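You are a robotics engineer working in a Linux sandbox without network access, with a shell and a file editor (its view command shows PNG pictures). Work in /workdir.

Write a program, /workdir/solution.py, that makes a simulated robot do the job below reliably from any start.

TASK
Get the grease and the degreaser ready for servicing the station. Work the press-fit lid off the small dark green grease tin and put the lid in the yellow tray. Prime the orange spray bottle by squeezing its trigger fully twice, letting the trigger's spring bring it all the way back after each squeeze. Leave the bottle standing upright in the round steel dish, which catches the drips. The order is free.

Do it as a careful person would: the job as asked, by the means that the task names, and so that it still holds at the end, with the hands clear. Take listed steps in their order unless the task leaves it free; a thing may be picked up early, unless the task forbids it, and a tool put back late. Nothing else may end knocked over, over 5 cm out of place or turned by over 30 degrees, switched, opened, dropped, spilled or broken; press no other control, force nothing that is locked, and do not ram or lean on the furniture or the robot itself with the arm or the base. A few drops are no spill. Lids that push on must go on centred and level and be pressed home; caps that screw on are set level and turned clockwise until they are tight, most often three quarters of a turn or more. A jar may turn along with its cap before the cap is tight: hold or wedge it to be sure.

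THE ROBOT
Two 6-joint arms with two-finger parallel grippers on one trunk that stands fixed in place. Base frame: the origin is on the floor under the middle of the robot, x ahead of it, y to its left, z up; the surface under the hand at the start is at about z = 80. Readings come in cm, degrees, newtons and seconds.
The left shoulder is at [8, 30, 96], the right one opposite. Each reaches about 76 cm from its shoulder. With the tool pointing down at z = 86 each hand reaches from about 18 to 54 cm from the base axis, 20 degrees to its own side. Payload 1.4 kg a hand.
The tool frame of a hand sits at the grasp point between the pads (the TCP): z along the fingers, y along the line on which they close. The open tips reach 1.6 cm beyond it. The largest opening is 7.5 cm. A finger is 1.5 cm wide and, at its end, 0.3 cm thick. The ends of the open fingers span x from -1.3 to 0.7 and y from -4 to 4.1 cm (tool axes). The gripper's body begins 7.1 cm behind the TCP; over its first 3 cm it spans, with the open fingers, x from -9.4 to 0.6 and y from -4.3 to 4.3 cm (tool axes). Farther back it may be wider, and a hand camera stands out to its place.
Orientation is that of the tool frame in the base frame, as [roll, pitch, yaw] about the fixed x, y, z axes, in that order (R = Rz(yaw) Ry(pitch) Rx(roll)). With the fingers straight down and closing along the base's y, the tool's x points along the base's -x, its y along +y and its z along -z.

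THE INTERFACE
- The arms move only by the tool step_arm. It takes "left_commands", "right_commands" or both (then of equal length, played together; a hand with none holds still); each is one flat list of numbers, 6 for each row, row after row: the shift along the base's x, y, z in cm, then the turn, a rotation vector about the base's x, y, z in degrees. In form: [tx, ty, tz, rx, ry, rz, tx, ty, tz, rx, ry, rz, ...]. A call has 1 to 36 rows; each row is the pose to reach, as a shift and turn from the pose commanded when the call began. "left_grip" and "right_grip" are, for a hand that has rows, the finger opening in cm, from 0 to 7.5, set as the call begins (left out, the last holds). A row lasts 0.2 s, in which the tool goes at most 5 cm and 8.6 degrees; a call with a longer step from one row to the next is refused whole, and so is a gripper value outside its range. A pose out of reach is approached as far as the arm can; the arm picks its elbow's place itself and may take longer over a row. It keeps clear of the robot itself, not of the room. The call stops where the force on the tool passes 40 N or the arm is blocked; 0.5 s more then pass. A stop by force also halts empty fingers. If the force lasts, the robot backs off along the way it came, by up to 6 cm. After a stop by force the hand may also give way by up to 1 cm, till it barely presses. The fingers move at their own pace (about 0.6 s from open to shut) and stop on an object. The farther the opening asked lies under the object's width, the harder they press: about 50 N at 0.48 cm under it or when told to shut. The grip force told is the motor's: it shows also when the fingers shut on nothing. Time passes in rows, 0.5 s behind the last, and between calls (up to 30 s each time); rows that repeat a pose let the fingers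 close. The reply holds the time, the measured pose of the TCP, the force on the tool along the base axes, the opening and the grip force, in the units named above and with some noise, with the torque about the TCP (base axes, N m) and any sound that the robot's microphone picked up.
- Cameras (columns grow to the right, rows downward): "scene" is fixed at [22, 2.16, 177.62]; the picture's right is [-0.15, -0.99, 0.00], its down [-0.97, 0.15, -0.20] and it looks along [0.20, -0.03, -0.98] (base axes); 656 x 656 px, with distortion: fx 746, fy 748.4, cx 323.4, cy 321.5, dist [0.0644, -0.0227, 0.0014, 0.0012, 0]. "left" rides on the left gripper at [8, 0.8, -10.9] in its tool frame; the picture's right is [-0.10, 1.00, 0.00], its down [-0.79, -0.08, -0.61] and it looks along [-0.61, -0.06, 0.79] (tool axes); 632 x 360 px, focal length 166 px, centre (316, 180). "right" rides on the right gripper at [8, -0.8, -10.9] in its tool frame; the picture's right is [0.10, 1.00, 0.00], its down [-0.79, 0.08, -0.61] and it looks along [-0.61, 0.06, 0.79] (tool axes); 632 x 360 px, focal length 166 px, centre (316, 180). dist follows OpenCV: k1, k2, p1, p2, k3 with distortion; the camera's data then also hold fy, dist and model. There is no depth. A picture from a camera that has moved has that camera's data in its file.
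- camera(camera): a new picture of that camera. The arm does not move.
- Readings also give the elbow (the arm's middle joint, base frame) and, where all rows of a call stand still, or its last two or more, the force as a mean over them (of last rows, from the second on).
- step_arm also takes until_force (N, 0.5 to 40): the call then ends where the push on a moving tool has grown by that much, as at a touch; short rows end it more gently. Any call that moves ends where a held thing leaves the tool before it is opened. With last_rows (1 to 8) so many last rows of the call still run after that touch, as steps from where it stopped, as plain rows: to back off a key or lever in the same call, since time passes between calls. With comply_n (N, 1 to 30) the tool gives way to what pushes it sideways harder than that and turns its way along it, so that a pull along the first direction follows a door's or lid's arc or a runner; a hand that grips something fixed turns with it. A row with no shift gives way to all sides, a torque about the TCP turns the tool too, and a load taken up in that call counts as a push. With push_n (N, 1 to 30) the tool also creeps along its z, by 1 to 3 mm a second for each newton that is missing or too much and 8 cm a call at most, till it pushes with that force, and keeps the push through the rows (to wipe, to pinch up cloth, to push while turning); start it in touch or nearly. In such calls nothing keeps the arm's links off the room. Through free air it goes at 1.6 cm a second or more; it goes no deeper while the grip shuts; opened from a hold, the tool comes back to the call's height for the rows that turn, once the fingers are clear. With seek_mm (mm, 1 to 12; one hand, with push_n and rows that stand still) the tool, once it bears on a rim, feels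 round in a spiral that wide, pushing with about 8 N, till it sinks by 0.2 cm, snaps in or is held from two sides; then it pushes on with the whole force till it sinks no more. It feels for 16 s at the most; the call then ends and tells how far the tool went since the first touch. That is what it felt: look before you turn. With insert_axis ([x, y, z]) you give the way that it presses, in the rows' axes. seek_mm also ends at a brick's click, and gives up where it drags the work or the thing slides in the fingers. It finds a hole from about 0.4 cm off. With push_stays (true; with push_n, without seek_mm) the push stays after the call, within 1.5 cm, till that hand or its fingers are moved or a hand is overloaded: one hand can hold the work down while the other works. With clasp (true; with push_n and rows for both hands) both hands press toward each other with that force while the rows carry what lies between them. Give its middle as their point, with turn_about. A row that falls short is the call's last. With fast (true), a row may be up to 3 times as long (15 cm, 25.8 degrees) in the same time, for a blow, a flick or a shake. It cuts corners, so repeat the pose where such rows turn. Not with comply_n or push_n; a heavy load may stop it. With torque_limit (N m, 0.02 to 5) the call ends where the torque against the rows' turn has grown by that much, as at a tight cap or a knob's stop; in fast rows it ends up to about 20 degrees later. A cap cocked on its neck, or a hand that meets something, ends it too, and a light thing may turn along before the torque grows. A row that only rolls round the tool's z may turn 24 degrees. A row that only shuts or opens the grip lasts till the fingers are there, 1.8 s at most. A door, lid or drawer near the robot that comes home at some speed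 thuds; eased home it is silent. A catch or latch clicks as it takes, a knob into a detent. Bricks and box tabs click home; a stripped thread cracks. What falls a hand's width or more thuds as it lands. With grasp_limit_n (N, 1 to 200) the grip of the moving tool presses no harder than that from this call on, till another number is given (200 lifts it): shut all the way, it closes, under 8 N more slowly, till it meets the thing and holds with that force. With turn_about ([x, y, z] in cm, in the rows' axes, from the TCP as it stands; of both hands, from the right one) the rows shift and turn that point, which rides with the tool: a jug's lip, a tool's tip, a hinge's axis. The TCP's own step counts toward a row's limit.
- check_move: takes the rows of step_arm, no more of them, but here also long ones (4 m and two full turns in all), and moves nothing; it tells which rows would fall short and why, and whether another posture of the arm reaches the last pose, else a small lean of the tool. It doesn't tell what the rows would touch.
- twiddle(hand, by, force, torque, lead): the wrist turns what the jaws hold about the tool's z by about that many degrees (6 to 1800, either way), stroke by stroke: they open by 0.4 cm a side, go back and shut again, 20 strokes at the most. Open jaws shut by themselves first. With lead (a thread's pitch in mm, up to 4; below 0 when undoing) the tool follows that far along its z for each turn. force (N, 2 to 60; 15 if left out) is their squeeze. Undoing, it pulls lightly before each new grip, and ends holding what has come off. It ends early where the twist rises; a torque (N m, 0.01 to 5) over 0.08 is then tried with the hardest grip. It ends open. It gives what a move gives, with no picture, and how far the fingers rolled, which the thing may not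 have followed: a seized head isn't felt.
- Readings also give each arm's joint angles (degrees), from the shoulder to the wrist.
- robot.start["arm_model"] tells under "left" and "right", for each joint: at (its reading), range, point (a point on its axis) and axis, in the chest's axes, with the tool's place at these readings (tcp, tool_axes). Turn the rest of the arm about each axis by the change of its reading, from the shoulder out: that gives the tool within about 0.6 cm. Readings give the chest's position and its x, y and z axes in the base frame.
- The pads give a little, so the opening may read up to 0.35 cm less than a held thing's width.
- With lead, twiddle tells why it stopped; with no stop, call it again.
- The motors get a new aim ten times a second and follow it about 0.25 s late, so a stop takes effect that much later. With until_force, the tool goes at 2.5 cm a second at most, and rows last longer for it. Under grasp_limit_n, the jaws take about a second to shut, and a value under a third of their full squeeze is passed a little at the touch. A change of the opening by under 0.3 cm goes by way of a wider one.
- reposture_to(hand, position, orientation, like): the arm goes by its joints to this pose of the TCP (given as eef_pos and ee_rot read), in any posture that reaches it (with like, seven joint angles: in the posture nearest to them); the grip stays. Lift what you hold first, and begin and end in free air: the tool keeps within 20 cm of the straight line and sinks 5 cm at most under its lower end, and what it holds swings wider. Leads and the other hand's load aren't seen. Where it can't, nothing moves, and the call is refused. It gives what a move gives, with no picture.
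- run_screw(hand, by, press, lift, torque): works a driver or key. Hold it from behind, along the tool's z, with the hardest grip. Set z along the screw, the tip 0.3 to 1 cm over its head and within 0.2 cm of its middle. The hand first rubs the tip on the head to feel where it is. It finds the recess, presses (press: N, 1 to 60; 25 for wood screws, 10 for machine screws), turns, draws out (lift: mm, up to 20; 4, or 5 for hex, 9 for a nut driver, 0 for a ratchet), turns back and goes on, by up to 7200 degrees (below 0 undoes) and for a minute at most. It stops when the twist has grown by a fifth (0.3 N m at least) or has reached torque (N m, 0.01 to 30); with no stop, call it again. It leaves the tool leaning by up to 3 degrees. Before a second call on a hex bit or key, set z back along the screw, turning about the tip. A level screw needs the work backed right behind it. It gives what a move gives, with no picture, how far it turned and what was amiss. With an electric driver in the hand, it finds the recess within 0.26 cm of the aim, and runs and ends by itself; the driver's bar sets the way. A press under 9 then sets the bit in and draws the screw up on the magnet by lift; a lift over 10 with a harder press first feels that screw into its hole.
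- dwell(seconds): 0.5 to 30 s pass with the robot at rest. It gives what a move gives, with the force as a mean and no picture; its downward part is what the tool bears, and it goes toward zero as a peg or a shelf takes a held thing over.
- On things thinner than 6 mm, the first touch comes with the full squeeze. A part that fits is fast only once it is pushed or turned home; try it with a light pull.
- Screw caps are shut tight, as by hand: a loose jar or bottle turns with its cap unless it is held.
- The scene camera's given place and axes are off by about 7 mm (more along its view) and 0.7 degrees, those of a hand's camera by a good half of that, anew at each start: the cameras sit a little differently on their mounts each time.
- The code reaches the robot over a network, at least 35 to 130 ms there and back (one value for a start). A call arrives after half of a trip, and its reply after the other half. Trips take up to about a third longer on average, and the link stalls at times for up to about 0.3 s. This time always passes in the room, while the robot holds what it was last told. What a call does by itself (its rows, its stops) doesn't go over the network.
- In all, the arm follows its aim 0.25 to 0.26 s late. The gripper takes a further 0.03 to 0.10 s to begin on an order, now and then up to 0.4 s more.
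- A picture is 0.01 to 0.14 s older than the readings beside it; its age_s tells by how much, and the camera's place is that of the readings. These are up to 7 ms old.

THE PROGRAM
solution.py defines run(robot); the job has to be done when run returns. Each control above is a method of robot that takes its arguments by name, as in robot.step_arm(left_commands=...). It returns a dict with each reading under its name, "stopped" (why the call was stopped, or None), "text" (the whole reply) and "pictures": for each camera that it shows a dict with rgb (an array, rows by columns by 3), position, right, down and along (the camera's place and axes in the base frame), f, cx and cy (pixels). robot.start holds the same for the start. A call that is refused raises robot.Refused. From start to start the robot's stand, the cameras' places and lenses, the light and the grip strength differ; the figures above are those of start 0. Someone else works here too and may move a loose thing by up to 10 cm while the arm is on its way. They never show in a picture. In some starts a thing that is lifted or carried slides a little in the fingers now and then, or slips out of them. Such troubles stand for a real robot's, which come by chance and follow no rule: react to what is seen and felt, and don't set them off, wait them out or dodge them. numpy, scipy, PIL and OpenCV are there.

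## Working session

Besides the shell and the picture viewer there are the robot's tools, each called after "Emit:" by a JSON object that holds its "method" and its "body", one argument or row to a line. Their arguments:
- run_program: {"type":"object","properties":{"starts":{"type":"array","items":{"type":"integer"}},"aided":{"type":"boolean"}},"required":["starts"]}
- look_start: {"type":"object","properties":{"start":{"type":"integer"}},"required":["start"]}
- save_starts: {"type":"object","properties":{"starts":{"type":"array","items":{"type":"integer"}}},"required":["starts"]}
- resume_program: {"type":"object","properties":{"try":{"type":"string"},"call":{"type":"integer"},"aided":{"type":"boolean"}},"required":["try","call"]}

Start 0 reads:
time_s: 0.0
left_eef_pos: [39.36, 29.84, 89.12]
left_ee_rot: [-179.8, -0.8, 179.5]
left_force: [0.1, 0.2, 0.3]
left_torque: [0.01, 0.0, -0.03]
left_gripper_width: 7.48
left_grip_force: 0.0
left_joint angles: [0.2, 26.5, 0.0, 92.3, 62.0, 89.8, -0.3]
left_elbow: [19.88, 29.75, 119.71]
right_eef_pos: [39.65, -30.28, 88.43]
right_ee_rot: [-179.6, -0.1, -180.0]
right_force: [-0.8, -0.8, -0.8]
right_torque: [-0.03, 0.02, 0.03]
right_gripper_width: 7.5
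right_grip_force: 0.0
right_joint angles: [-0.3, 26.8, 0.0, 93.3, 60.0, 90.4, -0.3]
right_elbow: [19.84, -29.77, 119.65]
chest position: [0.01, 0.01, 96.0]
chest axes: [[1.0, 0.0, 0.0], [0.0, 1.0, 0.0], [0.0, 0.0, 1.0]]
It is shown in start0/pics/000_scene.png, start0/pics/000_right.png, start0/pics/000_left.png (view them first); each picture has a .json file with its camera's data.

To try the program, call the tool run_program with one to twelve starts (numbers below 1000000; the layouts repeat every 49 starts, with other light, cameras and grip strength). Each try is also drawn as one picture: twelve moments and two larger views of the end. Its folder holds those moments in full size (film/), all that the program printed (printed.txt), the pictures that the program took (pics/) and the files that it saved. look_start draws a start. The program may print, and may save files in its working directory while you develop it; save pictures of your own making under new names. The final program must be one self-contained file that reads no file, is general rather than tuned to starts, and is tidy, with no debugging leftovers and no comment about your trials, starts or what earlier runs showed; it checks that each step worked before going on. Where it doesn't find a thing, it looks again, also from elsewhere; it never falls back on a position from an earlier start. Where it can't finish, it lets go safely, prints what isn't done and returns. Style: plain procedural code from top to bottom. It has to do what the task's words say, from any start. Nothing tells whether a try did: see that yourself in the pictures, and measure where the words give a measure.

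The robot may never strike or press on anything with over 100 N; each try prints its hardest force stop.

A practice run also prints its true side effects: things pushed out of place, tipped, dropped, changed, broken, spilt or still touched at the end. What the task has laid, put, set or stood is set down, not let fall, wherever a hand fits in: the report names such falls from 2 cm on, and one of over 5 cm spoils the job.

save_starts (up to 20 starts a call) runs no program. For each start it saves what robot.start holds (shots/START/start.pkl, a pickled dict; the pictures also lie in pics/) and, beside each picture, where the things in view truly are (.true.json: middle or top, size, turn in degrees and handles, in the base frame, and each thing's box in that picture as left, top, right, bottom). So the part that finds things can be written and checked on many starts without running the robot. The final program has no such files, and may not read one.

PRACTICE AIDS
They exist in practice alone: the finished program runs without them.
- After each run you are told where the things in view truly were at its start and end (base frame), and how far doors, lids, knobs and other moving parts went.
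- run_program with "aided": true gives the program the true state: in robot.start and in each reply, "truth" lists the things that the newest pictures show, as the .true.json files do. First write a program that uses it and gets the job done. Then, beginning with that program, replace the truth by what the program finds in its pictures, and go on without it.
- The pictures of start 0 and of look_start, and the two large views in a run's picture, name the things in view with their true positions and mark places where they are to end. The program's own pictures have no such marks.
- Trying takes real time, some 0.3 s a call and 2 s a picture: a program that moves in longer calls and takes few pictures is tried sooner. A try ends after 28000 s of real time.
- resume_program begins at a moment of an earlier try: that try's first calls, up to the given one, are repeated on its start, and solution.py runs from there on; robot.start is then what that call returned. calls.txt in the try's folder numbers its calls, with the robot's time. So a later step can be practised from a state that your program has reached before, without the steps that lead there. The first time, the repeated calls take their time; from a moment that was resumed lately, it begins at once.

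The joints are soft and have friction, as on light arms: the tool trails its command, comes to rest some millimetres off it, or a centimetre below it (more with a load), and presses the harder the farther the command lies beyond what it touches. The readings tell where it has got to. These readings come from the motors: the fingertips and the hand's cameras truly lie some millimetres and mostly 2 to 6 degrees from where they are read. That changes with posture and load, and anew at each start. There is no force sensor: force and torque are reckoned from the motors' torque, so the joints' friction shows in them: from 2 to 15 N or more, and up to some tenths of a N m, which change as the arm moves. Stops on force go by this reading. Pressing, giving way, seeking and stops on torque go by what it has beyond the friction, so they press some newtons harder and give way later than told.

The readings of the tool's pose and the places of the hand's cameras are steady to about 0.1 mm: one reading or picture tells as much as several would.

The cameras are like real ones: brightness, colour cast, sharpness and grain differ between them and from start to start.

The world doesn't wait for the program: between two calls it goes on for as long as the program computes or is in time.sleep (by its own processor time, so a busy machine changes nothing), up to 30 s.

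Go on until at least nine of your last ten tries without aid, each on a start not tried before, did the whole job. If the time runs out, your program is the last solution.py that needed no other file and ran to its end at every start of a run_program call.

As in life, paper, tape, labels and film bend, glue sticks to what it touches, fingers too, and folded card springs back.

```bash
cd /workdir && ls -laR . | head -50 && cat start0/pics/*.json; nproc; free -g; python3 -c "import numpy, scipy, cv2; print(numpy.__version__, scipy.__version__, cv2.__version__)"; pip list 2>/dev/null
```

```text
.:
total 16
drwxr-xr-x  4 agent agent 4096 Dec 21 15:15 .
drwxr-xr-x 22 root  root  4096 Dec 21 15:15 ..
drwxr-xr-x  2 agent agent 4096 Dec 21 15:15 pics
drwxr-xr-x  3 agent agent 4096 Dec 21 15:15 start0

./pics:
total 8
drwxr-xr-x 2 agent agent 4096 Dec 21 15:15 .
drwxr-xr-x 4 agent agent 4096 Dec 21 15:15 ..

./start0:
total 12
drwxr-xr-x 3 agent agent 4096 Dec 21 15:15 .
drwxr-xr-x 4 agent agent 4096 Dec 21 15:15 ..
drwxr-xr-x 2 agent agent 4096 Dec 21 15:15 pics

./start0/pics:
total 1176
drwxr-xr-x 2 agent agent   4096 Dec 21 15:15 .
drwxr-xr-x 3 agent agent   4096 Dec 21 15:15 ..
-rw-r--r-- 1 agent agent    195 Jan  1  1970 000_left.json
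-rw-r--r-- 1 agent agent 309311 Jan  1  1970 000_left.png
-rw-r--r-- 1 agent agent    188 Jan  1  1970 000_right.json
-rw-r--r-- 1 agent agent 314093 Jan  1  1970 000_right.png
-rw-r--r-- 1 agent agent    273 Jan  1  1970 000_scene.json
-rw-r--r-- 1 agent agent 556272 Jan  1  1970 000_scene.png
{"position": [31.53, 30.74, 100.13], "right": [0.1039, 0.9945, -0.0049], "down": [0.7945, -0.08, 0.602], "along": [0.5983, -0.0664, -0.7984], "f": 165.5, "cx": 316.0, "cy": 180.0, "age_s": 0.038}{"position": [31.6, -31.0, 99.4], "right": [-0.1, 0.995, -0.007], "down": [0.787, 0.0835, 0.6113], "along": [0.6087, 0.0557, -0.7914], "f": 165.5, "cx": 316.0, "cy": 180.0, "age_s": 0.031}{"position": [22.0, 2.16, 177.62], "right": [-0.1526, -0.9883, 0.0], "down": [-0.9688, 0.1496, -0.1978], "along": [0.1955, -0.0302, -0.9802], "f": 746.0, "cx": 323.4, "cy": 321.5, "fy": 748.4, "dist": [0.0644, -0.0227, 0.0014, 0.0012, 0], "model": "radial", "age_s": 0.043}2
               total        used        free      shared  buff/cache   available
Mem:               3           0           3           0           0           3
Swap:              0           0           0
2.3.5 1.16.1 4.12.0
```

View /workdir/start0/pics/000_scene.png

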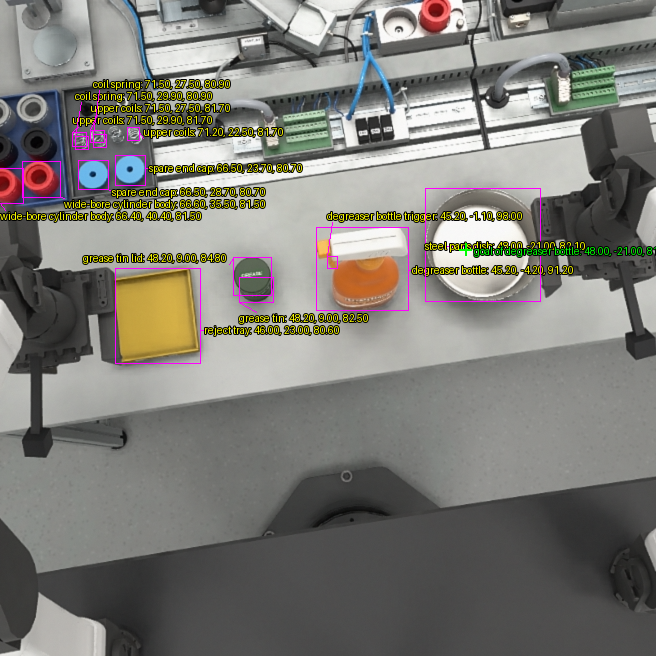

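View /workdir/start0/pics/000_right.png

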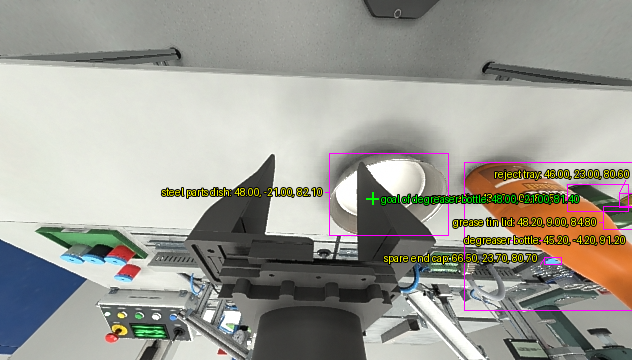

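View /workdir/start0/pics/000_left.png

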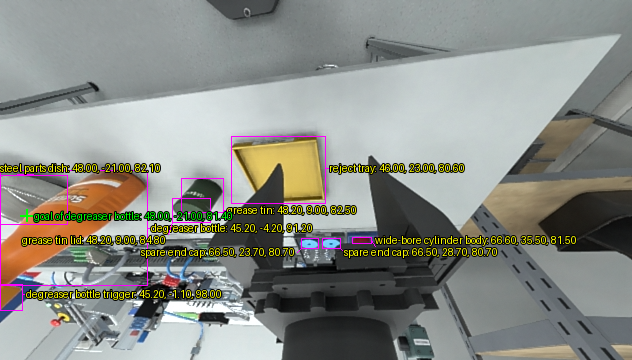

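Emit:
{"method": "save_starts", "body": {
  "starts": [0,1,2,3,4,5,6,7,8,9,10,11,12,13,14,15,16,17,18,19]
}}

```text
shots/0: start.pkl, pics/000_scene.true.json, pics/000_right.true.json, pics/000_left.true.json
shots/1: start.pkl, pics/000_scene.true.json, pics/000_right.true.json, pics/000_left.true.json
shots/2: start.pkl, pics/000_scene.true.json, pics/000_right.true.json, pics/000_left.true.json
shots/3: start.pkl, pics/000_scene.true.json, pics/000_right.true.json, pics/000_left.true.json
shots/4: start.pkl, pics/000_scene.true.json, pics/000_right.true.json, pics/000_left.true.json
shots/5: start.pkl, pics/000_scene.true.json, pics/000_right.true.json, pics/000_left.true.json
shots/6: start.pkl, pics/000_scene.true.json, pics/000_right.true.json, pics/000_left.true.json
shots/7: start.pkl, pics/000_scene.true.json, pics/000_right.true.json, pics/000_left.true.json
shots/8: start.pkl, pics/000_scene.true.json, pics/000_right.true.json, pics/000_left.true.json
shots/9: start.pkl, pics/000_scene.true.json, pics/000_right.true.json, pics/000_left.true.json
shots/10: start.pkl, pics/000_scene.true.json, pics/000_right.true.json, pics/000_left.true.json
shots/11: start.pkl, pics/000_scene.true.json, pics/000_right.true.json, pics/000_left.true.json
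shots/12: start.pkl, pics/000_scene.true.json, pics/000_right.true.json, pics/000_left.true.json
shots/13: start.pkl, pics/000_scene.true.json, pics/000_right.true.json, pics/000_left.true.json
shots/14: start.pkl, pics/000_scene.true.json, pics/000_right.true.json, pics/000_left.true.json
shots/15: start.pkl, pics/000_scene.true.json, pics/000_right.true.json, pics/000_left.true.json
shots/16: start.pkl, pics/000_scene.true.json, pics/000_right.true.json, pics/000_left.true.json
shots/17: start.pkl, pics/000_scene.true.json, pics/000_right.true.json, pics/000_left.true.json
shots/18: start.pkl, pics/000_scene.true.json, pics/000_right.true.json, pics/000_left.true.json
shots/19: start.pkl, pics/000_scene.true.json, pics/000_right.true.json, pics/000_left.true.json
```

Emit:
{"method": "save_starts", "body": {
  "starts": [20,21,22,23,24,25,26,27,28,29,30,31,32,33,34,35,36,37,38,39]
}}

```text
shots/20: start.pkl, pics/000_scene.true.json, pics/000_right.true.json, pics/000_left.true.json
shots/21: start.pkl, pics/000_scene.true.json, pics/000_right.true.json, pics/000_left.true.json
shots/22: start.pkl, pics/000_scene.true.json, pics/000_right.true.json, pics/000_left.true.json
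shots/23: start.pkl, pics/000_scene.true.json, pics/000_right.true.json, pics/000_left.true.json
shots/24: start.pkl, pics/000_scene.true.json, pics/000_right.true.json, pics/000_left.true.json
shots/25: start.pkl, pics/000_scene.true.json, pics/000_right.true.json, pics/000_left.true.json
shots/26: start.pkl, pics/000_scene.true.json, pics/000_right.true.json, pics/000_left.true.json
shots/27: start.pkl, pics/000_scene.true.json, pics/000_right.true.json, pics/000_left.true.json
shots/28: start.pkl, pics/000_scene.true.json, pics/000_right.true.json, pics/000_left.true.json
shots/29: start.pkl, pics/000_scene.true.json, pics/000_right.true.json, pics/000_left.true.json
shots/30: start.pkl, pics/000_scene.true.json, pics/000_right.true.json, pics/000_left.true.json
shots/31: start.pkl, pics/000_scene.true.json, pics/000_right.true.json, pics/000_left.true.json
shots/32: start.pkl, pics/000_scene.true.json, pics/000_right.true.json, pics/000_left.true.json
shots/33: start.pkl, pics/000_scene.true.json, pics/000_right.true.json, pics/000_left.true.json
shots/34: start.pkl, pics/000_scene.true.json, pics/000_right.true.json, pics/000_left.true.json
shots/35: start.pkl, pics/000_scene.true.json, pics/000_right.true.json, pics/000_left.true.json
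shots/36: start.pkl, pics/000_scene.true.json, pics/000_right.true.json, pics/000_left.true.json
shots/37: start.pkl, pics/000_scene.true.json, pics/000_right.true.json, pics/000_left.true.json
shots/38: start.pkl, pics/000_scene.true.json, pics/000_right.true.json, pics/000_left.true.json
shots/39: start.pkl, pics/000_scene.true.json, pics/000_right.true.json, pics/000_left.true.json
```

```bash
cd /workdir && ls shots/0 shots/0/pics && cat shots/0/pics/000_scene.true.json && python3 -c "
import pickle
s=pickle.load(open('shots/0/start.pkl','rb'))
for k,v in s.items():
    if k=='pictures':
        for c,p in v.items(): print(c,{a:(b if a!='rgb' else b.shape) for a,b in p.items()})
    else: print(k,':',v)
"
```

```text
shots/0:
pics
start.pkl

shots/0/pics:
000_left.json
000_left.png
000_left.true.json
000_right.json
000_right.png
000_right.true.json
000_scene.json
000_scene.png
000_scene.true.json
{"time_s": 0.0, "things": [{"name": "grease tin", "centre": [48.2, 9.0, 82.5], "size": [4.5, 4.5, 5.0], "yaw": -90.0, "tilt": 0, "foot_top_z": [80.0, 85.0], "box": [239, 277, 273, 302]}, {"name": "degreaser bottle trigger", "centre": [45.2, -1.1, 98.0], "handles": [[45.2, -0.4, 97.5]], "moves": "turns", "axis": [-1.0, 0.0, 0.0], "pivot": [45.2, -1.5, 100.3], "now": -0.0, "shut_open": [0.0, 20.0], "box": [327, 256, 337, 268]}, {"name": "degreaser bottle", "centre": [45.2, -4.2, 91.2], "size": [9.9, 5.2, 22.5], "yaw": -90.0, "tilt": 0, "foot_top_z": [80.0, 102.5], "box": [316, 227, 408, 310]}, {"name": "parts dish", "top": [48.0, -21.0, 81.4], "size": [9.4, 9.4], "yaw": -90.0}, {"name": "reject tray", "centre": [46.0, 23.0, 80.6], "size": [11.2, 11.2, 1.2], "yaw": -90.0, "tilt": 0, "foot_top_z": [80.0, 81.2], "box": [115, 268, 200, 363]}, {"name": "steel parts dish", "centre":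 [48.0, -21.0, 82.1], "size": [15.0, 14.6, 4.2], "yaw": -90.0, "tilt": 0, "foot_top_z": [80.0, 84.2], "box": [425, 188, 540, 301]}, {"name": "grease tin lid", "centre": [48.2, 9.0, 84.8], "size": [4.7, 4.7, 0.9], "yaw": -90.0, "tilt": 0, "foot_top_z": [84.3, 85.2], "box": [233, 257, 271, 295]}, {"name": "spare end cap", "centre": [66.5, 28.7, 80.7], "size": [4.0, 4.0, 0.9], "yaw": -90.0, "tilt": 0, "foot_top_z": [80.3, 81.2], "box": [78, 160, 108, 189]}, {"name": "wide-bore cylinder body", "centre": [66.6, 35.5, 81.5], "size": [4.0, 4.0, 2.5], "yaw": 82.0, "tilt": 0, "foot_top_z": [80.3, 82.8], "box": [22, 161, 60, 197]}, {"name": "spare end cap", "centre": [66.5, 23.7, 80.7], "size": [4.0, 4.0, 0.9], "yaw": -90.0, "tilt": 0, "foot_top_z": [80.3, 81.2], "box": [115, 155, 145, 185]}, {"name": "wide-bore cylinder body", "centre": [66.4, 40.4, 81.5], "size": [4.0, 4.0, 2.5], "yaw": -136.0, "tilt": 0, "foot_top_z": [80.3, 82.8], "box": [-12, 168, 23, 203]}, {"name": "upper coils", "centre": [71.5, 29.9, 81.7], "moves": "slides", "axis": [0.0, 0.0, -1.0], "now": 0.0, "shut_open": [0.0, 0.8], "box": [72, 132, 86, 146]}, {"name": "upper coils", "centre": [71.5, 27.5, 81.7], "moves": "slides", "axis": [0.0, 0.0, -1.0], "now": 0.0, "shut_open": [0.0, 0.8], "box": [90, 130, 104, 142]}, {"name": "coil spring", "centre": [71.5, 29.9, 80.9], "size": [1.6, 1.6, 1.2], "yaw": 153.0, "tilt": 0, "foot_top_z": [80.3, 81.4], "box": [75, 136, 88, 149]}, {"name": "coil spring", "centre": [71.5, 27.5, 80.9], "size": [1.6, 1.6, 1.2], "yaw": -12.0, "tilt": 0, "foot_top_z": [80.3, 81.4], "box": [93, 134, 106, 147]}, {"name": "upper coils", "centre": [71.2, 22.5, 81.7], "moves": "slides", "axis": [0.0, 0.0, -1.0], "now": 0.0, "shut_open": [0.0, 0.8], "box": [127, 127, 139, 140]}]}stopped : None
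text : time_s: 0.0
left_eef_pos: [39.36, 29.84, 89.12]
left_ee_rot: [-179.8, -0.8, 179.5]
left_force: [0.1, 0.2, 0.3]
left_torque: [0.01, 0.0, -0.03]
left_gripper_width: 7.48
left_grip_force: 0.0
left_joint angles: [0.2, 26.5, 0.0, 92.3, 62.0, 89.8, -0.3]
left_elbow: [19.88, 29.75, 119.71]
right_eef_pos: [39.65, -30.28, 88.43]
right_ee_rot: [-179.6, -0.1, -180.0]
right_force: [-0.8, -0.8, -0.8]
right_torque: [-0.03, 0.02, 0.03]
right_gripper_width: 7.5
right_grip_force: 0.0
right_joint angles: [-0.3, 26.8, 0.0, 93.3, 60.0, 90.4, -0.3]
right_elbow: [19.84, -29.77, 119.65]
chest position: [0.01, 0.01, 96.0]
chest axes: [[1.0, 0.0, 0.0], [0.0, 1.0, 0.0], [0.0, 0.0, 1.0]]
time_s : 0.0
left_eef_pos : [39.36, 29.84, 89.12]
left_ee_rot : [-179.8, -0.8, 179.5]
left_force : [0.1, 0.2, 0.3]
left_torque : [0.01, 0.0, -0.03]
left_gripper_width : 7.48
left_grip_force : 0.0
left_joint angles : [0.2, 26.5, 0.0, 92.3, 62.0, 89.8, -0.3]
left_elbow : [19.88, 29.75, 119.71]
right_eef_pos : [39.65, -30.28, 88.43]
right_ee_rot : [-179.6, -0.1, -180.0]
right_force : [-0.8, -0.8, -0.8]
right_torque : [-0.03, 0.02, 0.03]
right_gripper_width : 7.5
right_grip_force : 0.0
right_joint angles : [-0.3, 26.8, 0.0, 93.3, 60.0, 90.4, -0.3]
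right_elbow : [19.84, -29.77, 119.65]
chest position : [0.01, 0.01, 96.0]
chest axes : [[1.0, 0.0, 0.0], [0.0, 1.0, 0.0], [0.0, 0.0, 1.0]]
scene {'position': array([ 22.  ,   2.16, 177.62]), 'right': array([-0.1526, -0.9883,  0.    ]), 'down': array([-0.9688,  0.1496, -0.1978]), 'along': array([ 0.1955, -0.0302, -0.9802]), 'f': 746.0, 'cx': 323.4, 'cy': 321.5, 'fy': 748.4, 'dist': array([ 0.0644, -0.0227,  0.0014,  0.0012,  0.    ]), 'model': 'radial', 'age_s': 0.043, 'rgb': (656, 656, 3)}
right {'position': array([ 31.6, -31. ,  99.4]), 'right': array([-0.1  ,  0.995, -0.007]), 'down': array([0.787 , 0.0835, 0.6113]), 'along': array([ 0.6087,  0.0557, -0.7914]), 'f': 165.5, 'cx': 316.0, 'cy': 180.0, 'age_s': 0.031, 'rgb': (360, 632, 3)}
left {'position': array([ 31.53,  30.74, 100.13]), 'right': array([ 0.1039,  0.9945, -0.0049]), 'down': array([ 0.7945, -0.08  ,  0.602 ]), 'along': array([ 0.5983, -0.0664, -0.7984]), 'f': 165.5, 'cx': 316.0, 'cy': 180.0, 'age_s': 0.038, 'rgb': (360, 632, 3)}
arm_model : {'left': {'at': [0.22, 26.49, 0.0, 92.29, 62.05, 89.83, -0.28], 'range': [[-148.0, 173.0], [-88.0, 118.0], [0.0, 0.0], [2.0, 175.0], [-88.0, 88.0], [2.0, 178.0], [-118.0, 118.0]], 'point': [[6.0, 30.0, -4.09], [8.0, 29.99, 0.0], [8.0, 29.99, 0.0], [19.77, 29.94, 23.63], [44.14, 29.85, 17.09], [47.98, 29.84, 9.64], [43.98, 29.84, 6.17]], 'axis': [[0.0, 0.0, -1.0], [0.0039, 1.0, 0.0], [0.0, 0.0, 0.0], [0.0039, 1.0, 0.0], [0.0039, 1.0, 0.0], [0.9999, -0.0039, -0.0143], [0.0144, 0.003, 0.9999]], 'slides': [False, False, False, False, False, False, False], 'tcp': [39.39, 29.84, -6.87], 'tool_axes': [[-0.9999, 0.0087, 0.0143], [0.0087, 1.0, -0.0031], [-0.0144, -0.003, -0.9999]]}, 'right': {'at': [-0.26, 26.76, 0.0, 93.35, 59.96, 90.36, -0.28], 'range': [[-148.0, 173.0], [-88.0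, 118.0], [0.0, 0.0], [2.0, 175.0], [-88.0, 88.0], [2.0, 178.0], [-118.0, 118.0]], 'point': [[6.0, -30.0, -4.09], [8.0, -30.01, 0.0], [8.0, -30.01, 0.0], [19.89, -30.06, 23.57], [44.09, -30.17, 16.47], [48.03, -30.19, 9.07], [44.08, -30.19, 5.54]], 'axis': [[0.0, 0.0, 1.0], [0.0045, 1.0, 0.0], [0.0, 0.0, 0.0], [0.0045, 1.0, 0.0], [0.0045, 1.0, 0.0], [-1.0, 0.0045, 0.0013], [-0.0013, -0.0063, -1.0]], 'slides': [False, False, False, False, False, False, False], 'tcp': [39.66, -30.28, -7.55], 'tool_axes': [[-1.0, -0.0004, 0.0013], [-0.0004, 1.0, -0.0063], [-0.0013, -0.0063, -1.0]]}}
```

```bash
cd /workdir && cat > summ.py <<'E'
import json,pickle,sys,glob,numpy as np
for i in range(40):
    t=json.load(open(f'shots/{i}/pics/000_scene.true.json'))['things']
    s=pickle.load(open(f'shots/{i}/start.pkl','rb'))
    d={}
    for x in t: d.setdefault(x['name'],x)
    def f(n):
        x=d.get(n)
        if not x: return n+' none'
        return f"{x['centre']} {x.get('size','')} {x.get('yaw','')}"
    tr=d.get('degreaser bottle trigger',{})
    print(i,'tin',f('grease tin'),'| bot',f('degreaser bottle'),'| tray',f('reject tray'),'| dish',f('steel parts dish'))
    print('    lid',f('grease tin lid'),'trig',tr.get('centre'),tr.get('handles'),tr.get('pivot'),tr.get('axis'),tr.get('shut_open'),'L',s['left_eef_pos'],'R',s['right_eef_pos'],'cam',s['pictures']['scene']['position'],s['pictures']['scene']['f'],s['pictures']['scene']['rgb'].shape, s['chest position'])
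E
python3 summ.py
```

```text
0 tin [48.2, 9.0, 82.5] [4.5, 4.5, 5.0] -90.0 | bot [45.2, -4.2, 91.2] [9.9, 5.2, 22.5] -90.0 | tray [46.0, 23.0, 80.6] [11.2, 11.2, 1.2] -90.0 | dish [48.0, -21.0, 82.1] [15.0, 14.6, 4.2] -90.0
    lid [48.2, 9.0, 84.8] [4.7, 4.7, 0.9] -90.0 trig [45.2, -1.1, 98.0] [[45.2, -0.4, 97.5]] [45.2, -1.5, 100.3] [-1.0, 0.0, 0.0] [0.0, 20.0] L [39.36, 29.84, 89.12] R [39.65, -30.28, 88.43] cam [ 22.     2.16 177.62] 746.0 (656, 656, 3) [0.01, 0.01, 96.0]
1 tin [53.2, 4.0, 82.5] [4.5, 4.5, 5.0] -90.0 | bot [50.2, -9.2, 91.2] [9.9, 5.2, 22.5] -90.0 | tray [51.0, 18.0, 80.6] [11.2, 11.2, 1.2] -90.0 | dish [53.0, -26.0, 82.1] [15.0, 14.6, 4.2] -90.0
    lid [53.2, 4.0, 84.8] [4.7, 4.7, 0.9] -90.0 trig [50.2, -6.1, 98.0] [[50.2, -5.4, 97.5]] [50.2, -6.5, 100.3] [-1.0, 0.0, 0.0] [0.0, 20.0] L [39.69, 30.23, 88.5] R [39.75, -30.24, 88.46] cam [ 36.93   7.6  182.27] 687.5 (656, 656, 3) [-0.0, -0.01, 95.99]
2 tin [48.2, 4.0, 82.5] [4.5, 4.5, 5.0] -90.0 | bot [45.2, -9.2, 91.2] [9.9, 5.2, 22.5] -90.0 | tray [46.0, 18.0, 80.6] [11.2, 11.2, 1.2] -90.0 | dish [48.0, -26.0, 82.1] [15.0, 14.6, 4.2] -90.0
    lid [48.2, 4.0, 84.8] [4.7, 4.7, 0.9] -90.0 trig [45.2, -6.1, 98.0] [[45.2, -5.4, 97.5]] [45.2, -6.5, 100.3] [-1.0, 0.0, 0.0] [0.0, 20.0] L [39.69, 29.93, 88.59] R [39.86, -30.25, 88.46] cam [ 22.1   26.09 176.94] 691.1 (656, 656, 3) [0.0, 0.03, 96.0]
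3 tin [58.2, 9.0, 82.5] [4.5, 4.5, 5.0] -90.0 | bot [55.2, -4.2, 91.2] [9.9, 5.2, 22.5] -90.0 | tray [56.0, 23.0, 80.6] [11.2, 11.2, 1.2] -90.0 | dish [58.0, -21.0, 82.1] [15.0, 14.6, 4.2] -90.0
    lid [58.2, 9.0, 84.8] [4.7, 4.7, 0.9] -90.0 trig [55.2, -1.1, 98.0] [[55.2, -0.4, 97.5]] [55.2, -1.5, 100.3] [-1.0, 0.0, 0.0] [0.0, 20.0] L [39.74, 29.96, 88.59] R [39.85, -29.94, 88.44] cam [ 19.3   -0.69 174.45] 752.3 (656, 656, 3) [0.02, -0.01, 96.01]
4 tin [53.2, 14.0, 82.5] [4.5, 4.5, 5.0] -90.0 | bot [50.2, 0.8, 91.2] [9.9, 5.2, 22.5] -90.0 | tray [51.0, 28.0, 80.6] [11.2, 11.2, 1.2] -90.0 | dish [53.0, -16.0, 82.1] [15.0, 14.6, 4.2] -90.0
    lid [53.2, 14.0, 84.8] [4.7, 4.7, 0.9] -90.0 trig [50.2, 3.9, 98.0] [[50.2, 4.6, 97.5]] [50.2, 3.5, 100.3] [-1.0, 0.0, 0.0] [0.0, 20.0] L [39.75, 29.92, 88.52] R [39.38, -30.25, 88.47] cam [ 91.36  38.17 143.  ] 795.6 (656, 656, 3) [-0.01, -0.0, 96.0]
5 tin [53.2, 9.0, 82.5] [4.5, 4.5, 5.0] -90.0 | bot [50.2, -4.2, 91.2] [9.9, 5.2, 22.5] -90.0 | tray [51.0, 23.0, 80.6] [11.2, 11.2, 1.2] -90.0 | dish [53.0, -21.0, 82.1] [15.0, 14.6, 4.2] -90.0
    lid [53.2, 9.0, 84.8] [4.7, 4.7, 0.9] -90.0 trig [50.2, -1.1, 98.0] [[50.2, -0.4, 97.5]] [50.2, -1.5, 100.3] [-1.0, 0.0, 0.0] [0.0, 20.0] L [39.8, 29.96, 88.55] R [39.67, -30.28, 88.45] cam [  9.39   5.96 209.23] 876.6 (656, 656, 3) [0.01, -0.01, 96.01]
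6 tin [48.2, 9.0, 82.5] [4.5, 4.5, 5.0] -90.0 | bot [45.2, -4.2, 91.2] [9.9, 5.2, 22.5] -90.0 | tray [46.0, 23.0, 80.6] [11.2, 11.2, 1.2] -90.0 | dish [48.0, -21.0, 82.1] [15.0, 14.6, 4.2] -90.0
    lid [48.2, 9.0, 84.8] [4.7, 4.7, 0.9] -90.0 trig [45.2, -1.1, 98.0] [[45.2, -0.4, 97.5]] [45.2, -1.5, 100.3] [-1.0, 0.0, 0.0] [0.0, 20.0] L [39.8, 29.74, 88.55] R [39.78, -29.99, 88.45] cam [ 21.85   5.79 177.5 ] 708.1 (656, 656, 3) [0.01, -0.0, 96.01]
7 tin [53.2, 4.0, 82.5] [4.5, 4.5, 5.0] -90.0 | bot [50.2, -9.2, 91.2] [9.9, 5.2, 22.5] -90.0 | tray [51.0, 18.0, 80.6] [11.2, 11.2, 1.2] -90.0 | dish [53.0, -26.0, 82.1] [15.0, 14.6, 4.2] -90.0
    lid [53.2, 4.0, 84.8] [4.7, 4.7, 0.9] -90.0 trig [50.2, -6.1, 98.0] [[50.2, -5.4, 97.5]] [50.2, -6.5, 100.3] [-1.0, 0.0, 0.0] [0.0, 20.0] L [39.63, 29.84, 88.5] R [39.71, -29.98, 88.44] cam [  8.27   1.33 175.6 ] 751.5 (656, 656, 3) [0.02, 0.01, 96.0]
8 tin [48.2, 4.0, 82.5] [4.5, 4.5, 5.0] -90.0 | bot [45.2, -9.2, 91.2] [9.9, 5.2, 22.5] -90.0 | tray [46.0, 18.0, 80.6] [11.2, 11.2, 1.2] -90.0 | dish [48.0, -26.0, 82.1] [15.0, 14.6, 4.2] -90.0
    lid [48.2, 4.0, 84.8] [4.7, 4.7, 0.9] -90.0 trig [45.2, -6.1, 98.0] [[45.2, -5.4, 97.5]] [45.2, -6.5, 100.3] [-1.0, 0.0, 0.0] [0.0, 20.0] L [39.79, 30.31, 88.58] R [39.67, -30.25, 88.48] cam [  9.53  24.26 212.05] 876.6 (656, 656, 3) [0.01, 0.01, 95.98]
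9 tin [58.2, 9.0, 82.5] [4.5, 4.5, 5.0] -90.0 | bot [55.2, -4.2, 91.2] [9.9, 5.2, 22.5] -90.0 | tray [56.0, 23.0, 80.6] [11.2, 11.2, 1.2] -90.0 | dish [58.0, -21.0, 82.1] [15.0, 14.6, 4.2] -90.0
    lid [58.2, 9.0, 84.8] [4.7, 4.7, 0.9] -90.0 trig [55.2, -1.1, 98.0] [[55.2, -0.4, 97.5]] [55.2, -1.5, 100.3] [-1.0, 0.0, 0.0] [0.0, 20.0] L [39.64, 29.91, 89.44] R [39.72, -29.84, 88.45] cam [ 46.24  24.06 175.49] 770.1 (656, 656, 3) [0.0, 0.0, 96.01]
10 tin [53.2, 14.0, 82.5] [4.5, 4.5, 5.0] -90.0 | bot [50.2, 0.8, 91.2] [9.9, 5.2, 22.5] -90.0 | tray [51.0, 28.0, 80.6] [11.2, 11.2, 1.2] -90.0 | dish [53.0, -16.0, 82.1] [15.0, 14.6, 4.2] -90.0
    lid [53.2, 14.0, 84.8] [4.7, 4.7, 0.9] -90.0 trig [50.2, 3.9, 98.0] [[50.2, 4.6, 97.5]] [50.2, 3.5, 100.3] [-1.0, 0.0, 0.0] [0.0, 20.0] L [39.66, 30.27, 88.6] R [39.41, -30.06, 88.48] cam [ 28.69 -11.59 174.04] 706.1 (656, 656, 3) [-0.01, 0.0, 96.01]
11 tin [53.2, 9.0, 82.5] [4.5, 4.5, 5.0] -90.0 | bot [50.2, -4.2, 91.2] [9.9, 5.2, 22.5] -90.0 | tray [51.0, 23.0, 80.6] [11.2, 11.2, 1.2] -90.0 | dish [53.0, -21.0, 82.1] [15.0, 14.6, 4.2] -90.0
    lid [53.2, 9.0, 84.8] [4.7, 4.7, 0.9] -90.0 trig [50.2, -1.1, 98.0] [[50.2, -0.4, 97.5]] [50.2, -1.5, 100.3] [-1.0, 0.0, 0.0] [0.0, 20.0] L [39.77, 30.33, 88.53] R [39.84, -30.27, 88.47] cam [ 25.99 -17.57 175.68] 704.2 (656, 656, 3) [-0.0, -0.01, 96.01]
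12 tin [48.2, 9.0, 82.5] [4.5, 4.5, 5.0] -90.0 | bot [45.2, -4.2, 91.2] [9.9, 5.2, 22.5] -90.0 | tray [46.0, 23.0, 80.6] [11.2, 11.2, 1.2] -90.0 | dish [48.0, -21.0, 82.1] [15.0, 14.6, 4.2] -90.0
    lid [48.2, 9.0, 84.8] [4.7, 4.7, 0.9] -90.0 trig [45.2, -1.1, 98.0] [[45.2, -0.4, 97.5]] [45.2, -1.5, 100.3] [-1.0, 0.0, 0.0] [0.0, 20.0] L [39.79, 29.7, 88.6] R [39.91, -30.25, 88.47] cam [ 10.25  12.99 173.3 ] 705.9 (656, 656, 3) [-0.02, 0.01, 95.99]
13 tin [53.2, 4.0, 82.5] [4.5, 4.5, 5.0] -90.0 | bot [50.2, -9.2, 91.2] [9.9, 5.2, 22.5] -90.0 | tray [51.0, 18.0, 80.6] [11.2, 11.2, 1.2] -90.0 | dish [53.0, -26.0, 82.1] [15.0, 14.6, 4.2] -90.0
    lid [53.2, 4.0, 84.8] [4.7, 4.7, 0.9] -90.0 trig [50.2, -6.1, 98.0] [[50.2, -5.4, 97.5]] [50.2, -6.5, 100.3] [-1.0, 0.0, 0.0] [0.0, 20.0] L [39.33, 30.05, 89.09] R [39.74, -29.99, 88.45] cam [ 21.91  22.94 176.92] 696.0 (656, 656, 3) [0.0, 0.02, 96.01]
14 tin [48.2, 4.0, 82.5] [4.5, 4.5, 5.0] -90.0 | bot [45.2, -9.2, 91.2] [9.9, 5.2, 22.5] -90.0 | tray [46.0, 18.0, 80.6] [11.2, 11.2, 1.2] -90.0 | dish [48.0, -26.0, 82.1] [15.0, 14.6, 4.2] -90.0
    lid [48.2, 4.0, 84.8] [4.7, 4.7, 0.9] -90.0 trig [45.2, -6.1, 98.0] [[45.2, -5.4, 97.5]] [45.2, -6.5, 100.3] [-1.0, 0.0, 0.0] [0.0, 20.0] L [39.7, 30.28, 88.56] R [39.69, -30.26, 88.45] cam [ 13.97  22.04 176.54] 705.2 (656, 656, 3) [-0.0, -0.02, 95.99]
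15 tin [58.2, 9.0, 82.5] [4.5, 4.5, 5.0] -90.0 | bot [55.2, -4.2, 91.2] [9.9, 5.2, 22.5] -90.0 | tray [56.0, 23.0, 80.6] [11.2, 11.2, 1.2] -90.0 | dish [58.0, -21.0, 82.1] [15.0, 14.6, 4.2] -90.0
    lid [58.2, 9.0, 84.8] [4.7, 4.7, 0.9] -90.0 trig [55.2, -1.1, 98.0] [[55.2, -0.4, 97.5]] [55.2, -1.5, 100.3] [-1.0, 0.0, 0.0] [0.0, 20.0] L [39.78, 29.73, 88.53] R [39.72, -29.95, 88.48] cam [ 26.39   3.67 212.27] 876.6 (656, 656, 3) [-0.0, -0.01, 96.0]
16 tin [53.2, 14.0, 82.5] [4.5, 4.5, 5.0] -90.0 | bot [50.2, 0.8, 91.2] [9.9, 5.2, 22.5] -90.0 | tray [51.0, 28.0, 80.6] [11.2, 11.2, 1.2] -90.0 | dish [53.0, -16.0, 82.1] [15.0, 14.6, 4.2] -90.0
    lid [53.2, 14.0, 84.8] [4.7, 4.7, 0.9] -90.0 trig [50.2, 3.9, 98.0] [[50.2, 4.6, 97.5]] [50.2, 3.5, 100.3] [-1.0, 0.0, 0.0] [0.0, 20.0] L [39.72, 30.08, 88.54] R [39.79, -30.07, 88.45] cam [ 36.75  19.91 173.1 ] 685.2 (656, 656, 3) [-0.02, -0.01, 96.02]
17 tin [53.2, 9.0, 82.5] [4.5, 4.5, 5.0] -90.0 | bot [50.2, -4.2, 91.2] [9.9, 5.2, 22.5] -90.0 | tray [51.0, 23.0, 80.6] [11.2, 11.2, 1.2] -90.0 | dish [53.0, -21.0, 82.1] [15.0, 14.6, 4.2] -90.0
    lid [53.2, 9.0, 84.8] [4.7, 4.7, 0.9] -90.0 trig [50.2, -1.1, 98.0] [[50.2, -0.4, 97.5]] [50.2, -1.5, 100.3] [-1.0, 0.0, 0.0] [0.0, 20.0] L [39.98, 29.83, 88.54] R [39.7, -30.25, 88.44] cam [ 27.3  -10.41 177.1 ] 675.5 (656, 656, 3) [-0.01, 0.0, 96.0]
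18 tin [48.2, 9.0, 82.5] [4.5, 4.5, 5.0] -90.0 | bot [45.2, -4.2, 91.2] [9.9, 5.2, 22.5] -90.0 | tray [46.0, 23.0, 80.6] [11.2, 11.2, 1.2] -90.0 | dish [48.0, -21.0, 82.1] [15.0, 14.6, 4.2] -90.0
    lid [48.2, 9.0, 84.8] [4.7, 4.7, 0.9] -90.0 trig [45.2, -1.1, 98.0] [[45.2, -0.4, 97.5]] [45.2, -1.5, 100.3] [-1.0, 0.0, 0.0] [0.0, 20.0] L [39.77, 29.99, 88.49] R [39.8, -30.28, 88.41] cam [ 23.72  -5.69 177.8 ] 678.9 (656, 656, 3) [0.01, 0.0, 95.99]
19 tin [53.2, 4.0, 82.5] [4.5, 4.5, 5.0] -90.0 | bot [50.2, -9.2, 91.2] [9.9, 5.2, 22.5] -90.0 | tray [51.0, 18.0, 80.6] [11.2, 11.2, 1.2] -90.0 | dish [53.0, -26.0, 82.1] [15.0, 14.6, 4.2] -90.0
    lid [53.2, 4.0, 84.8] [4.7, 4.7, 0.9] -90.0 trig [50.2, -6.1, 98.0] [[50.2, -5.4, 97.5]] [50.2, -6.5, 100.3] [-1.0, 0.0, 0.0] [0.0, 20.0] L [39.6, 30.01, 88.73] R [39.5, -30.23, 88.48] cam [ 22.47  -4.55 180.34] 724.6 (656, 656, 3) [0.0, 0.01, 96.01]
20 tin [48.2, 4.0, 82.5] [4.5, 4.5, 5.0] -90.0 | bot [45.2, -9.2, 91.2] [9.9, 5.2, 22.5] -90.0 | tray [46.0, 18.0, 80.6] [11.2, 11.2, 1.2] -90.0 | dish [48.0, -26.0, 82.1] [15.0, 14.6, 4.2] -90.0
    lid [48.2, 4.0, 84.8] [4.7, 4.7, 0.9] -90.0 trig [45.2, -6.1, 98.0] [[45.2, -5.4, 97.5]] [45.2, -6.5, 100.3] [-1.0, 0.0, 0.0] [0.0, 20.0] L [39.83, 30.18, 88.47] R [39.66, -30.1, 88.41] cam [ 18.88  16.07 179.15] 688.1 (656, 656, 3) [-0.0, 0.01, 95.99]
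21 tin [58.2, 9.0, 82.5] [4.5, 4.5, 5.0] -90.0 | bot [55.2, -4.2, 91.2] [9.9, 5.2, 22.5] -90.0 | tray [56.0, 23.0, 80.6] [11.2, 11.2, 1.2] -90.0 | dish [58.0, -21.0, 82.1] [15.0, 14.6, 4.2] -90.0
    lid [58.2, 9.0, 84.8] [4.7, 4.7, 0.9] -90.0 trig [55.2, -1.1, 98.0] [[55.2, -0.4, 97.5]] [55.2, -1.5, 100.3] [-1.0, 0.0, 0.0] [0.0, 20.0] L [39.73, 29.9, 88.85] R [39.71, -30.25, 88.7] cam [ 25.56 -17.39 210.8 ] 876.6 (656, 656, 3) [0.01, 0.01, 96.0]
22 tin [53.2, 14.0, 82.5] [4.5, 4.5, 5.0] -90.0 | bot [50.2, 0.8, 91.2] [9.9, 5.2, 22.5] -90.0 | tray [51.0, 28.0, 80.6] [11.2, 11.2, 1.2] -90.0 | dish [53.0, -16.0, 82.1] [15.0, 14.6, 4.2] -90.0
    lid [53.2, 14.0, 84.8] [4.7, 4.7, 0.9] -90.0 trig [50.2, 3.9, 98.0] [[50.2, 4.6, 97.5]] [50.2, 3.5, 100.3] [-1.0, 0.0, 0.0] [0.0, 20.0] L [39.66, 29.88, 88.46] R [39.68, -29.92, 88.45] cam [ 38.78  21.39 172.75] 713.5 (656, 656, 3) [-0.02, -0.01, 96.0]
23 tin [53.2, 9.0, 82.5] [4.5, 4.5, 5.0] -90.0 | bot [50.2, -4.2, 91.2] [9.9, 5.2, 22.5] -90.0 | tray [51.0, 23.0, 80.6] [11.2, 11.2, 1.2] -90.0 | dish [53.0, -21.0, 82.1] [15.0, 14.6, 4.2] -90.0
    lid [53.2, 9.0, 84.8] [4.7, 4.7, 0.9] -90.0 trig [50.2, -1.1, 98.0] [[50.2, -0.4, 97.5]] [50.2, -1.5, 100.3] [-1.0, 0.0, 0.0] [0.0, 20.0] L [39.68, 29.83, 88.5] R [39.66, -30.01, 88.43] cam [ 12.64 -10.35 209.97] 876.6 (656, 656, 3) [0.0, -0.01, 95.98]
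24 tin [48.2, 9.0, 82.5] [4.5, 4.5, 5.0] -90.0 | bot [45.2, -4.2, 91.2] [9.9, 5.2, 22.5] -90.0 | tray [46.0, 23.0, 80.6] [11.2, 11.2, 1.2] -90.0 | dish [48.0, -21.0, 82.1] [15.0, 14.6, 4.2] -90.0
    lid [48.2, 9.0, 84.8] [4.7, 4.7, 0.9] -90.0 trig [45.2, -1.1, 98.0] [[45.2, -0.4, 97.5]] [45.2, -1.5, 100.3] [-1.0, 0.0, 0.0] [0.0, 20.0] L [39.8, 30.14, 88.52] R [39.37, -30.04, 88.45] cam [ 11.38 -15.43 173.59] 679.5 (656, 656, 3) [-0.0, -0.01, 96.0]
25 tin [53.2, 4.0, 82.5] [4.5, 4.5, 5.0] -90.0 | bot [50.2, -9.2, 91.2] [9.9, 5.2, 22.5] -90.0 | tray [51.0, 18.0, 80.6] [11.2, 11.2, 1.2] -90.0 | dish [53.0, -26.0, 82.1] [15.0, 14.6, 4.2] -90.0
    lid [53.2, 4.0, 84.8] [4.7, 4.7, 0.9] -90.0 trig [50.2, -6.1, 98.0] [[50.2, -5.4, 97.5]] [50.2, -6.5, 100.3] [-1.0, 0.0, 0.0] [0.0, 20.0] L [39.79, 30.29, 88.54] R [39.66, -30.29, 88.43] cam [ 22.65  -1.17 180.6 ] 745.2 (656, 656, 3) [-0.02, 0.0, 95.99]
26 tin [48.2, 4.0, 82.5] [4.5, 4.5, 5.0] -90.0 | bot [45.2, -9.2, 91.2] [9.9, 5.2, 22.5] -90.0 | tray [46.0, 18.0, 80.6] [11.2, 11.2, 1.2] -90.0 | dish [48.0, -26.0, 82.1] [15.0, 14.6, 4.2] -90.0
    lid [48.2, 4.0, 84.8] [4.7, 4.7, 0.9] -90.0 trig [45.2, -6.1, 98.0] [[45.2, -5.4, 97.5]] [45.2, -6.5, 100.3] [-1.0, 0.0, 0.0] [0.0, 20.0] L [39.95, 30.35, 88.5] R [39.71, -30.02, 88.43] cam [ -5.11   1.15 210.2 ] 876.6 (656, 656, 3) [-0.01, -0.0, 95.98]
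27 tin [58.2, 9.0, 82.5] [4.5, 4.5, 5.0] -90.0 | bot [55.2, -4.2, 91.2] [9.9, 5.2, 22.5] -90.0 | tray [56.0, 23.0, 80.6] [11.2, 11.2, 1.2] -90.0 | dish [58.0, -21.0, 82.1] [15.0, 14.6, 4.2] -90.0
    lid [58.2, 9.0, 84.8] [4.7, 4.7, 0.9] -90.0 trig [55.2, -1.1, 98.0] [[55.2, -0.4, 97.5]] [55.2, -1.5, 100.3] [-1.0, 0.0, 0.0] [0.0, 20.0] L [39.96, 30.02, 88.58] R [39.72, -30.01, 88.44] cam [ 3.5110e+01 -1.0000e-02  1.7842e+02] 769.5 (656, 656, 3) [0.01, -0.01, 95.99]
28 tin [53.2, 14.0, 82.5] [4.5, 4.5, 5.0] -90.0 | bot [50.2, 0.8, 91.2] [9.9, 5.2, 22.5] -90.0 | tray [51.0, 28.0, 80.6] [11.2, 11.2, 1.2] -90.0 | dish [53.0, -16.0, 82.1] [15.0, 14.6, 4.2] -90.0
    lid [53.2, 14.0, 84.8] [4.7, 4.7, 0.9] -90.0 trig [50.2, 3.9, 98.0] [[50.2, 4.6, 97.5]] [50.2, 3.5, 100.3] [-1.0, 0.0, 0.0] [0.0, 20.0] L [39.35, 29.72, 88.89] R [39.41, -29.94, 88.43] cam [ 22.53 -20.21 170.73] 700.7 (656, 656, 3) [0.01, -0.0, 95.99]
29 tin [53.2, 9.0, 82.5] [4.5, 4.5, 5.0] -90.0 | bot [50.2, -4.2, 91.2] [9.9, 5.2, 22.5] -90.0 | tray [51.0, 23.0, 80.6] [11.2, 11.2, 1.2] -90.0 | dish [53.0, -21.0, 82.1] [15.0, 14.6, 4.2] -90.0
    lid [53.2, 9.0, 84.8] [4.7, 4.7, 0.9] -90.0 trig [50.2, -1.1, 98.0] [[50.2, -0.4, 97.5]] [50.2, -1.5, 100.3] [-1.0, 0.0, 0.0] [0.0, 20.0] L [39.81, 30.25, 88.6] R [39.76, -29.81, 88.47] cam [ 27.13   2.22 178.05] 747.9 (656, 656, 3) [0.02, 0.01, 96.0]
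30 tin [48.2, 4.0, 82.5] [4.5, 4.5, 5.0] -90.0 | bot [45.2, -9.2, 91.2] [9.9, 5.2, 22.5] -90.0 | tray [46.0, 18.0, 80.6] [11.2, 11.2, 1.2] -90.0 | dish [48.0, -26.0, 82.1] [15.0, 14.6, 4.2] -90.0
    lid [48.2, 4.0, 84.8] [4.7, 4.7, 0.9] -90.0 trig [45.2, -6.1, 98.0] [[45.2, -5.4, 97.5]] [45.2, -6.5, 100.3] [-1.0, 0.0, 0.0] [0.0, 20.0] L [39.7, 30.28, 88.56] R [39.75, -30.25, 88.46] cam [ 21.71  13.99 180.21] 680.3 (656, 656, 3) [-0.0, 0.01, 96.0]
31 tin [58.2, 9.0, 82.5] [4.5, 4.5, 5.0] -90.0 | bot [55.2, -4.2, 91.2] [9.9, 5.2, 22.5] -90.0 | tray [56.0, 23.0, 80.6] [11.2, 11.2, 1.2] -90.0 | dish [58.0, -21.0, 82.1] [15.0, 14.6, 4.2] -90.0
    lid [58.2, 9.0, 84.8] [4.7, 4.7, 0.9] -90.0 trig [55.2, -1.1, 98.0] [[55.2, -0.4, 97.5]] [55.2, -1.5, 100.3] [-1.0, 0.0, 0.0] [0.0, 20.0] L [39.79, 29.93, 88.5] R [39.73, -30.24, 88.45] cam [ 31.11   3.97 177.44] 721.5 (656, 656, 3) [0.02, -0.0, 96.0]
32 tin [53.2, 14.0, 82.5] [4.5, 4.5, 5.0] -90.0 | bot [50.2, 0.8, 91.2] [9.9, 5.2, 22.5] -90.0 | tray [51.0, 28.0, 80.6] [11.2, 11.2, 1.2] -90.0 | dish [53.0, -16.0, 82.1] [15.0, 14.6, 4.2] -90.0
    lid [53.2, 14.0, 84.8] [4.7, 4.7, 0.9] -90.0 trig [50.2, 3.9, 98.0] [[50.2, 4.6, 97.5]] [50.2, 3.5, 100.3] [-1.0, 0.0, 0.0] [0.0, 20.0] L [39.81, 29.95, 88.48] R [39.83, -30.12, 88.44] cam [ 92.25 -32.7  146.31] 715.5 (656, 656, 3) [-0.01, -0.0, 95.98]
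33 tin [53.2, 9.0, 82.5] [4.5, 4.5, 5.0] -90.0 | bot [50.2, -4.2, 91.2] [9.9, 5.2, 22.5] -90.0 | tray [51.0, 23.0, 80.6] [11.2, 11.2, 1.2] -90.0 | dish [53.0, -21.0, 82.1] [15.0, 14.6, 4.2] -90.0
    lid [53.2, 9.0, 84.8] [4.7, 4.7, 0.9] -90.0 trig [50.2, -1.1, 98.0] [[50.2, -0.4, 97.5]] [50.2, -1.5, 100.3] [-1.0, 0.0, 0.0] [0.0, 20.0] L [39.71, 29.73, 88.5] R [39.36, -30.24, 88.46] cam [ 15.27  15.64 172.77] 706.5 (656, 656, 3) [0.0, 0.01, 96.0]
34 tin [58.2, 9.0, 82.5] [4.5, 4.5, 5.0] -90.0 | bot [55.2, -4.2, 91.2] [9.9, 5.2, 22.5] -90.0 | tray [56.0, 23.0, 80.6] [11.2, 11.2, 1.2] -90.0 | dish [58.0, -21.0, 82.1] [15.0, 14.6, 4.2] -90.0
    lid [58.2, 9.0, 84.8] [4.7, 4.7, 0.9] -90.0 trig [55.2, -1.1, 98.0] [[55.2, -0.4, 97.5]] [55.2, -1.5, 100.3] [-1.0, 0.0, 0.0] [0.0, 20.0] L [39.7, 29.99, 88.48] R [39.7, -30.24, 88.45] cam [ 30.31  15.95 175.73] 675.0 (656, 656, 3) [-0.01, -0.0, 96.01]
35 tin [53.2, 14.0, 82.5] [4.5, 4.5, 5.0] -90.0 | bot [50.2, 0.8, 91.2] [9.9, 5.2, 22.5] -90.0 | tray [51.0, 28.0, 80.6] [11.2, 11.2, 1.2] -90.0 | dish [53.0, -16.0, 82.1] [15.0, 14.6, 4.2] -90.0
    lid [53.2, 14.0, 84.8] [4.7, 4.7, 0.9] -90.0 trig [50.2, 3.9, 98.0] [[50.2, 4.6, 97.5]] [50.2, 3.5, 100.3] [-1.0, 0.0, 0.0] [0.0, 20.0] L [39.75, 29.96, 88.53] R [39.79, -30.27, 88.49] cam [ 37.13  20.91 172.93] 680.5 (656, 656, 3) [0.01, -0.03, 96.01]
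36 tin [53.2, 9.0, 82.5] [4.5, 4.5, 5.0] -90.0 | bot [50.2, -4.2, 91.2] [9.9, 5.2, 22.5] -90.0 | tray [51.0, 23.0, 80.6] [11.2, 11.2, 1.2] -90.0 | dish [53.0, -21.0, 82.1] [15.0, 14.6, 4.2] -90.0
    lid [53.2, 9.0, 84.8] [4.7, 4.7, 0.9] -90.0 trig [50.2, -1.1, 98.0] [[50.2, -0.4, 97.5]] [50.2, -1.5, 100.3] [-1.0, 0.0, 0.0] [0.0, 20.0] L [39.69, 30.14, 88.56] R [39.82, -30.04, 88.47] cam [ 30.16   3.68 178.33] 715.2 (656, 656, 3) [0.01, 0.01, 96.01]
37 tin [58.2, 9.0, 82.5] [4.5, 4.5, 5.0] -90.0 | bot [55.2, -4.2, 91.2] [9.9, 5.2, 22.5] -90.0 | tray [56.0, 23.0, 80.6] [11.2, 11.2, 1.2] -90.0 | dish [58.0, -21.0, 82.1] [15.0, 14.6, 4.2] -90.0
    lid [58.2, 9.0, 84.8] [4.7, 4.7, 0.9] -90.0 trig [55.2, -1.1, 98.0] [[55.2, -0.4, 97.5]] [55.2, -1.5, 100.3] [-1.0, 0.0, 0.0] [0.0, 20.0] L [39.93, 30.24, 88.6] R [39.83, -29.96, 88.44] cam [ 16.03  -0.73 173.23] 744.2 (656, 656, 3) [0.0, 0.01, 96.0]
38 tin [53.2, 14.0, 82.5] [4.5, 4.5, 5.0] -90.0 | bot [50.2, 0.8, 91.2] [9.9, 5.2, 22.5] -90.0 | tray [51.0, 28.0, 80.6] [11.2, 11.2, 1.2] -90.0 | dish [53.0, -16.0, 82.1] [15.0, 14.6, 4.2] -90.0
    lid [53.2, 14.0, 84.8] [4.7, 4.7, 0.9] -90.0 trig [50.2, 3.9, 98.0] [[50.2, 4.6, 97.5]] [50.2, 3.5, 100.3] [-1.0, 0.0, 0.0] [0.0, 20.0] L [39.43, 29.97, 88.72] R [39.72, -30.27, 88.42] cam [ 26.12  -8.18 174.  ] 677.2 (656, 656, 3) [0.01, 0.01, 96.01]
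39 tin [53.2, 9.0, 82.5] [4.5, 4.5, 5.0] -90.0 | bot [50.2, -4.2, 91.2] [9.9, 5.2, 22.5] -90.0 | tray [51.0, 23.0, 80.6] [11.2, 11.2, 1.2] -90.0 | dish [53.0, -21.0, 82.1] [15.0, 14.6, 4.2] -90.0
    lid [53.2, 9.0, 84.8] [4.7, 4.7, 0.9] -90.0 trig [50.2, -1.1, 98.0] [[50.2, -0.4, 97.5]] [50.2, -1.5, 100.3] [-1.0, 0.0, 0.0] [0.0, 20.0] L [39.93, 29.94, 88.52] R [39.56, -30.24, 88.42] cam [ 36.24  12.63 177.82] 663.0 (656, 656, 3) [0.01, 0.01, 96.0]
```

```bash
cd /workdir && python3 -c "
import pickle,numpy as np,cv2
for k in range(2):
  ims=[]
  for i in range(k*20,k*20+20):
    s=pickle.load(open(f'shots/{i}/start.pkl','rb'))
    im=s['pictures']['scene']['rgb']
    im=cv2.resize(im,(400,400),interpolation=cv2.INTER_AREA)
    cv2.putText(im,str(i),(5,390),0,1,(255,0,0),2)
    ims.append(im)
  M=np.vstack([np.hstack(ims[j*5:j*5+5]) for j in range(4)])
  cv2.imwrite(f'm{k}.png',M[...,::-1])
"
```

```text
(no output)
```

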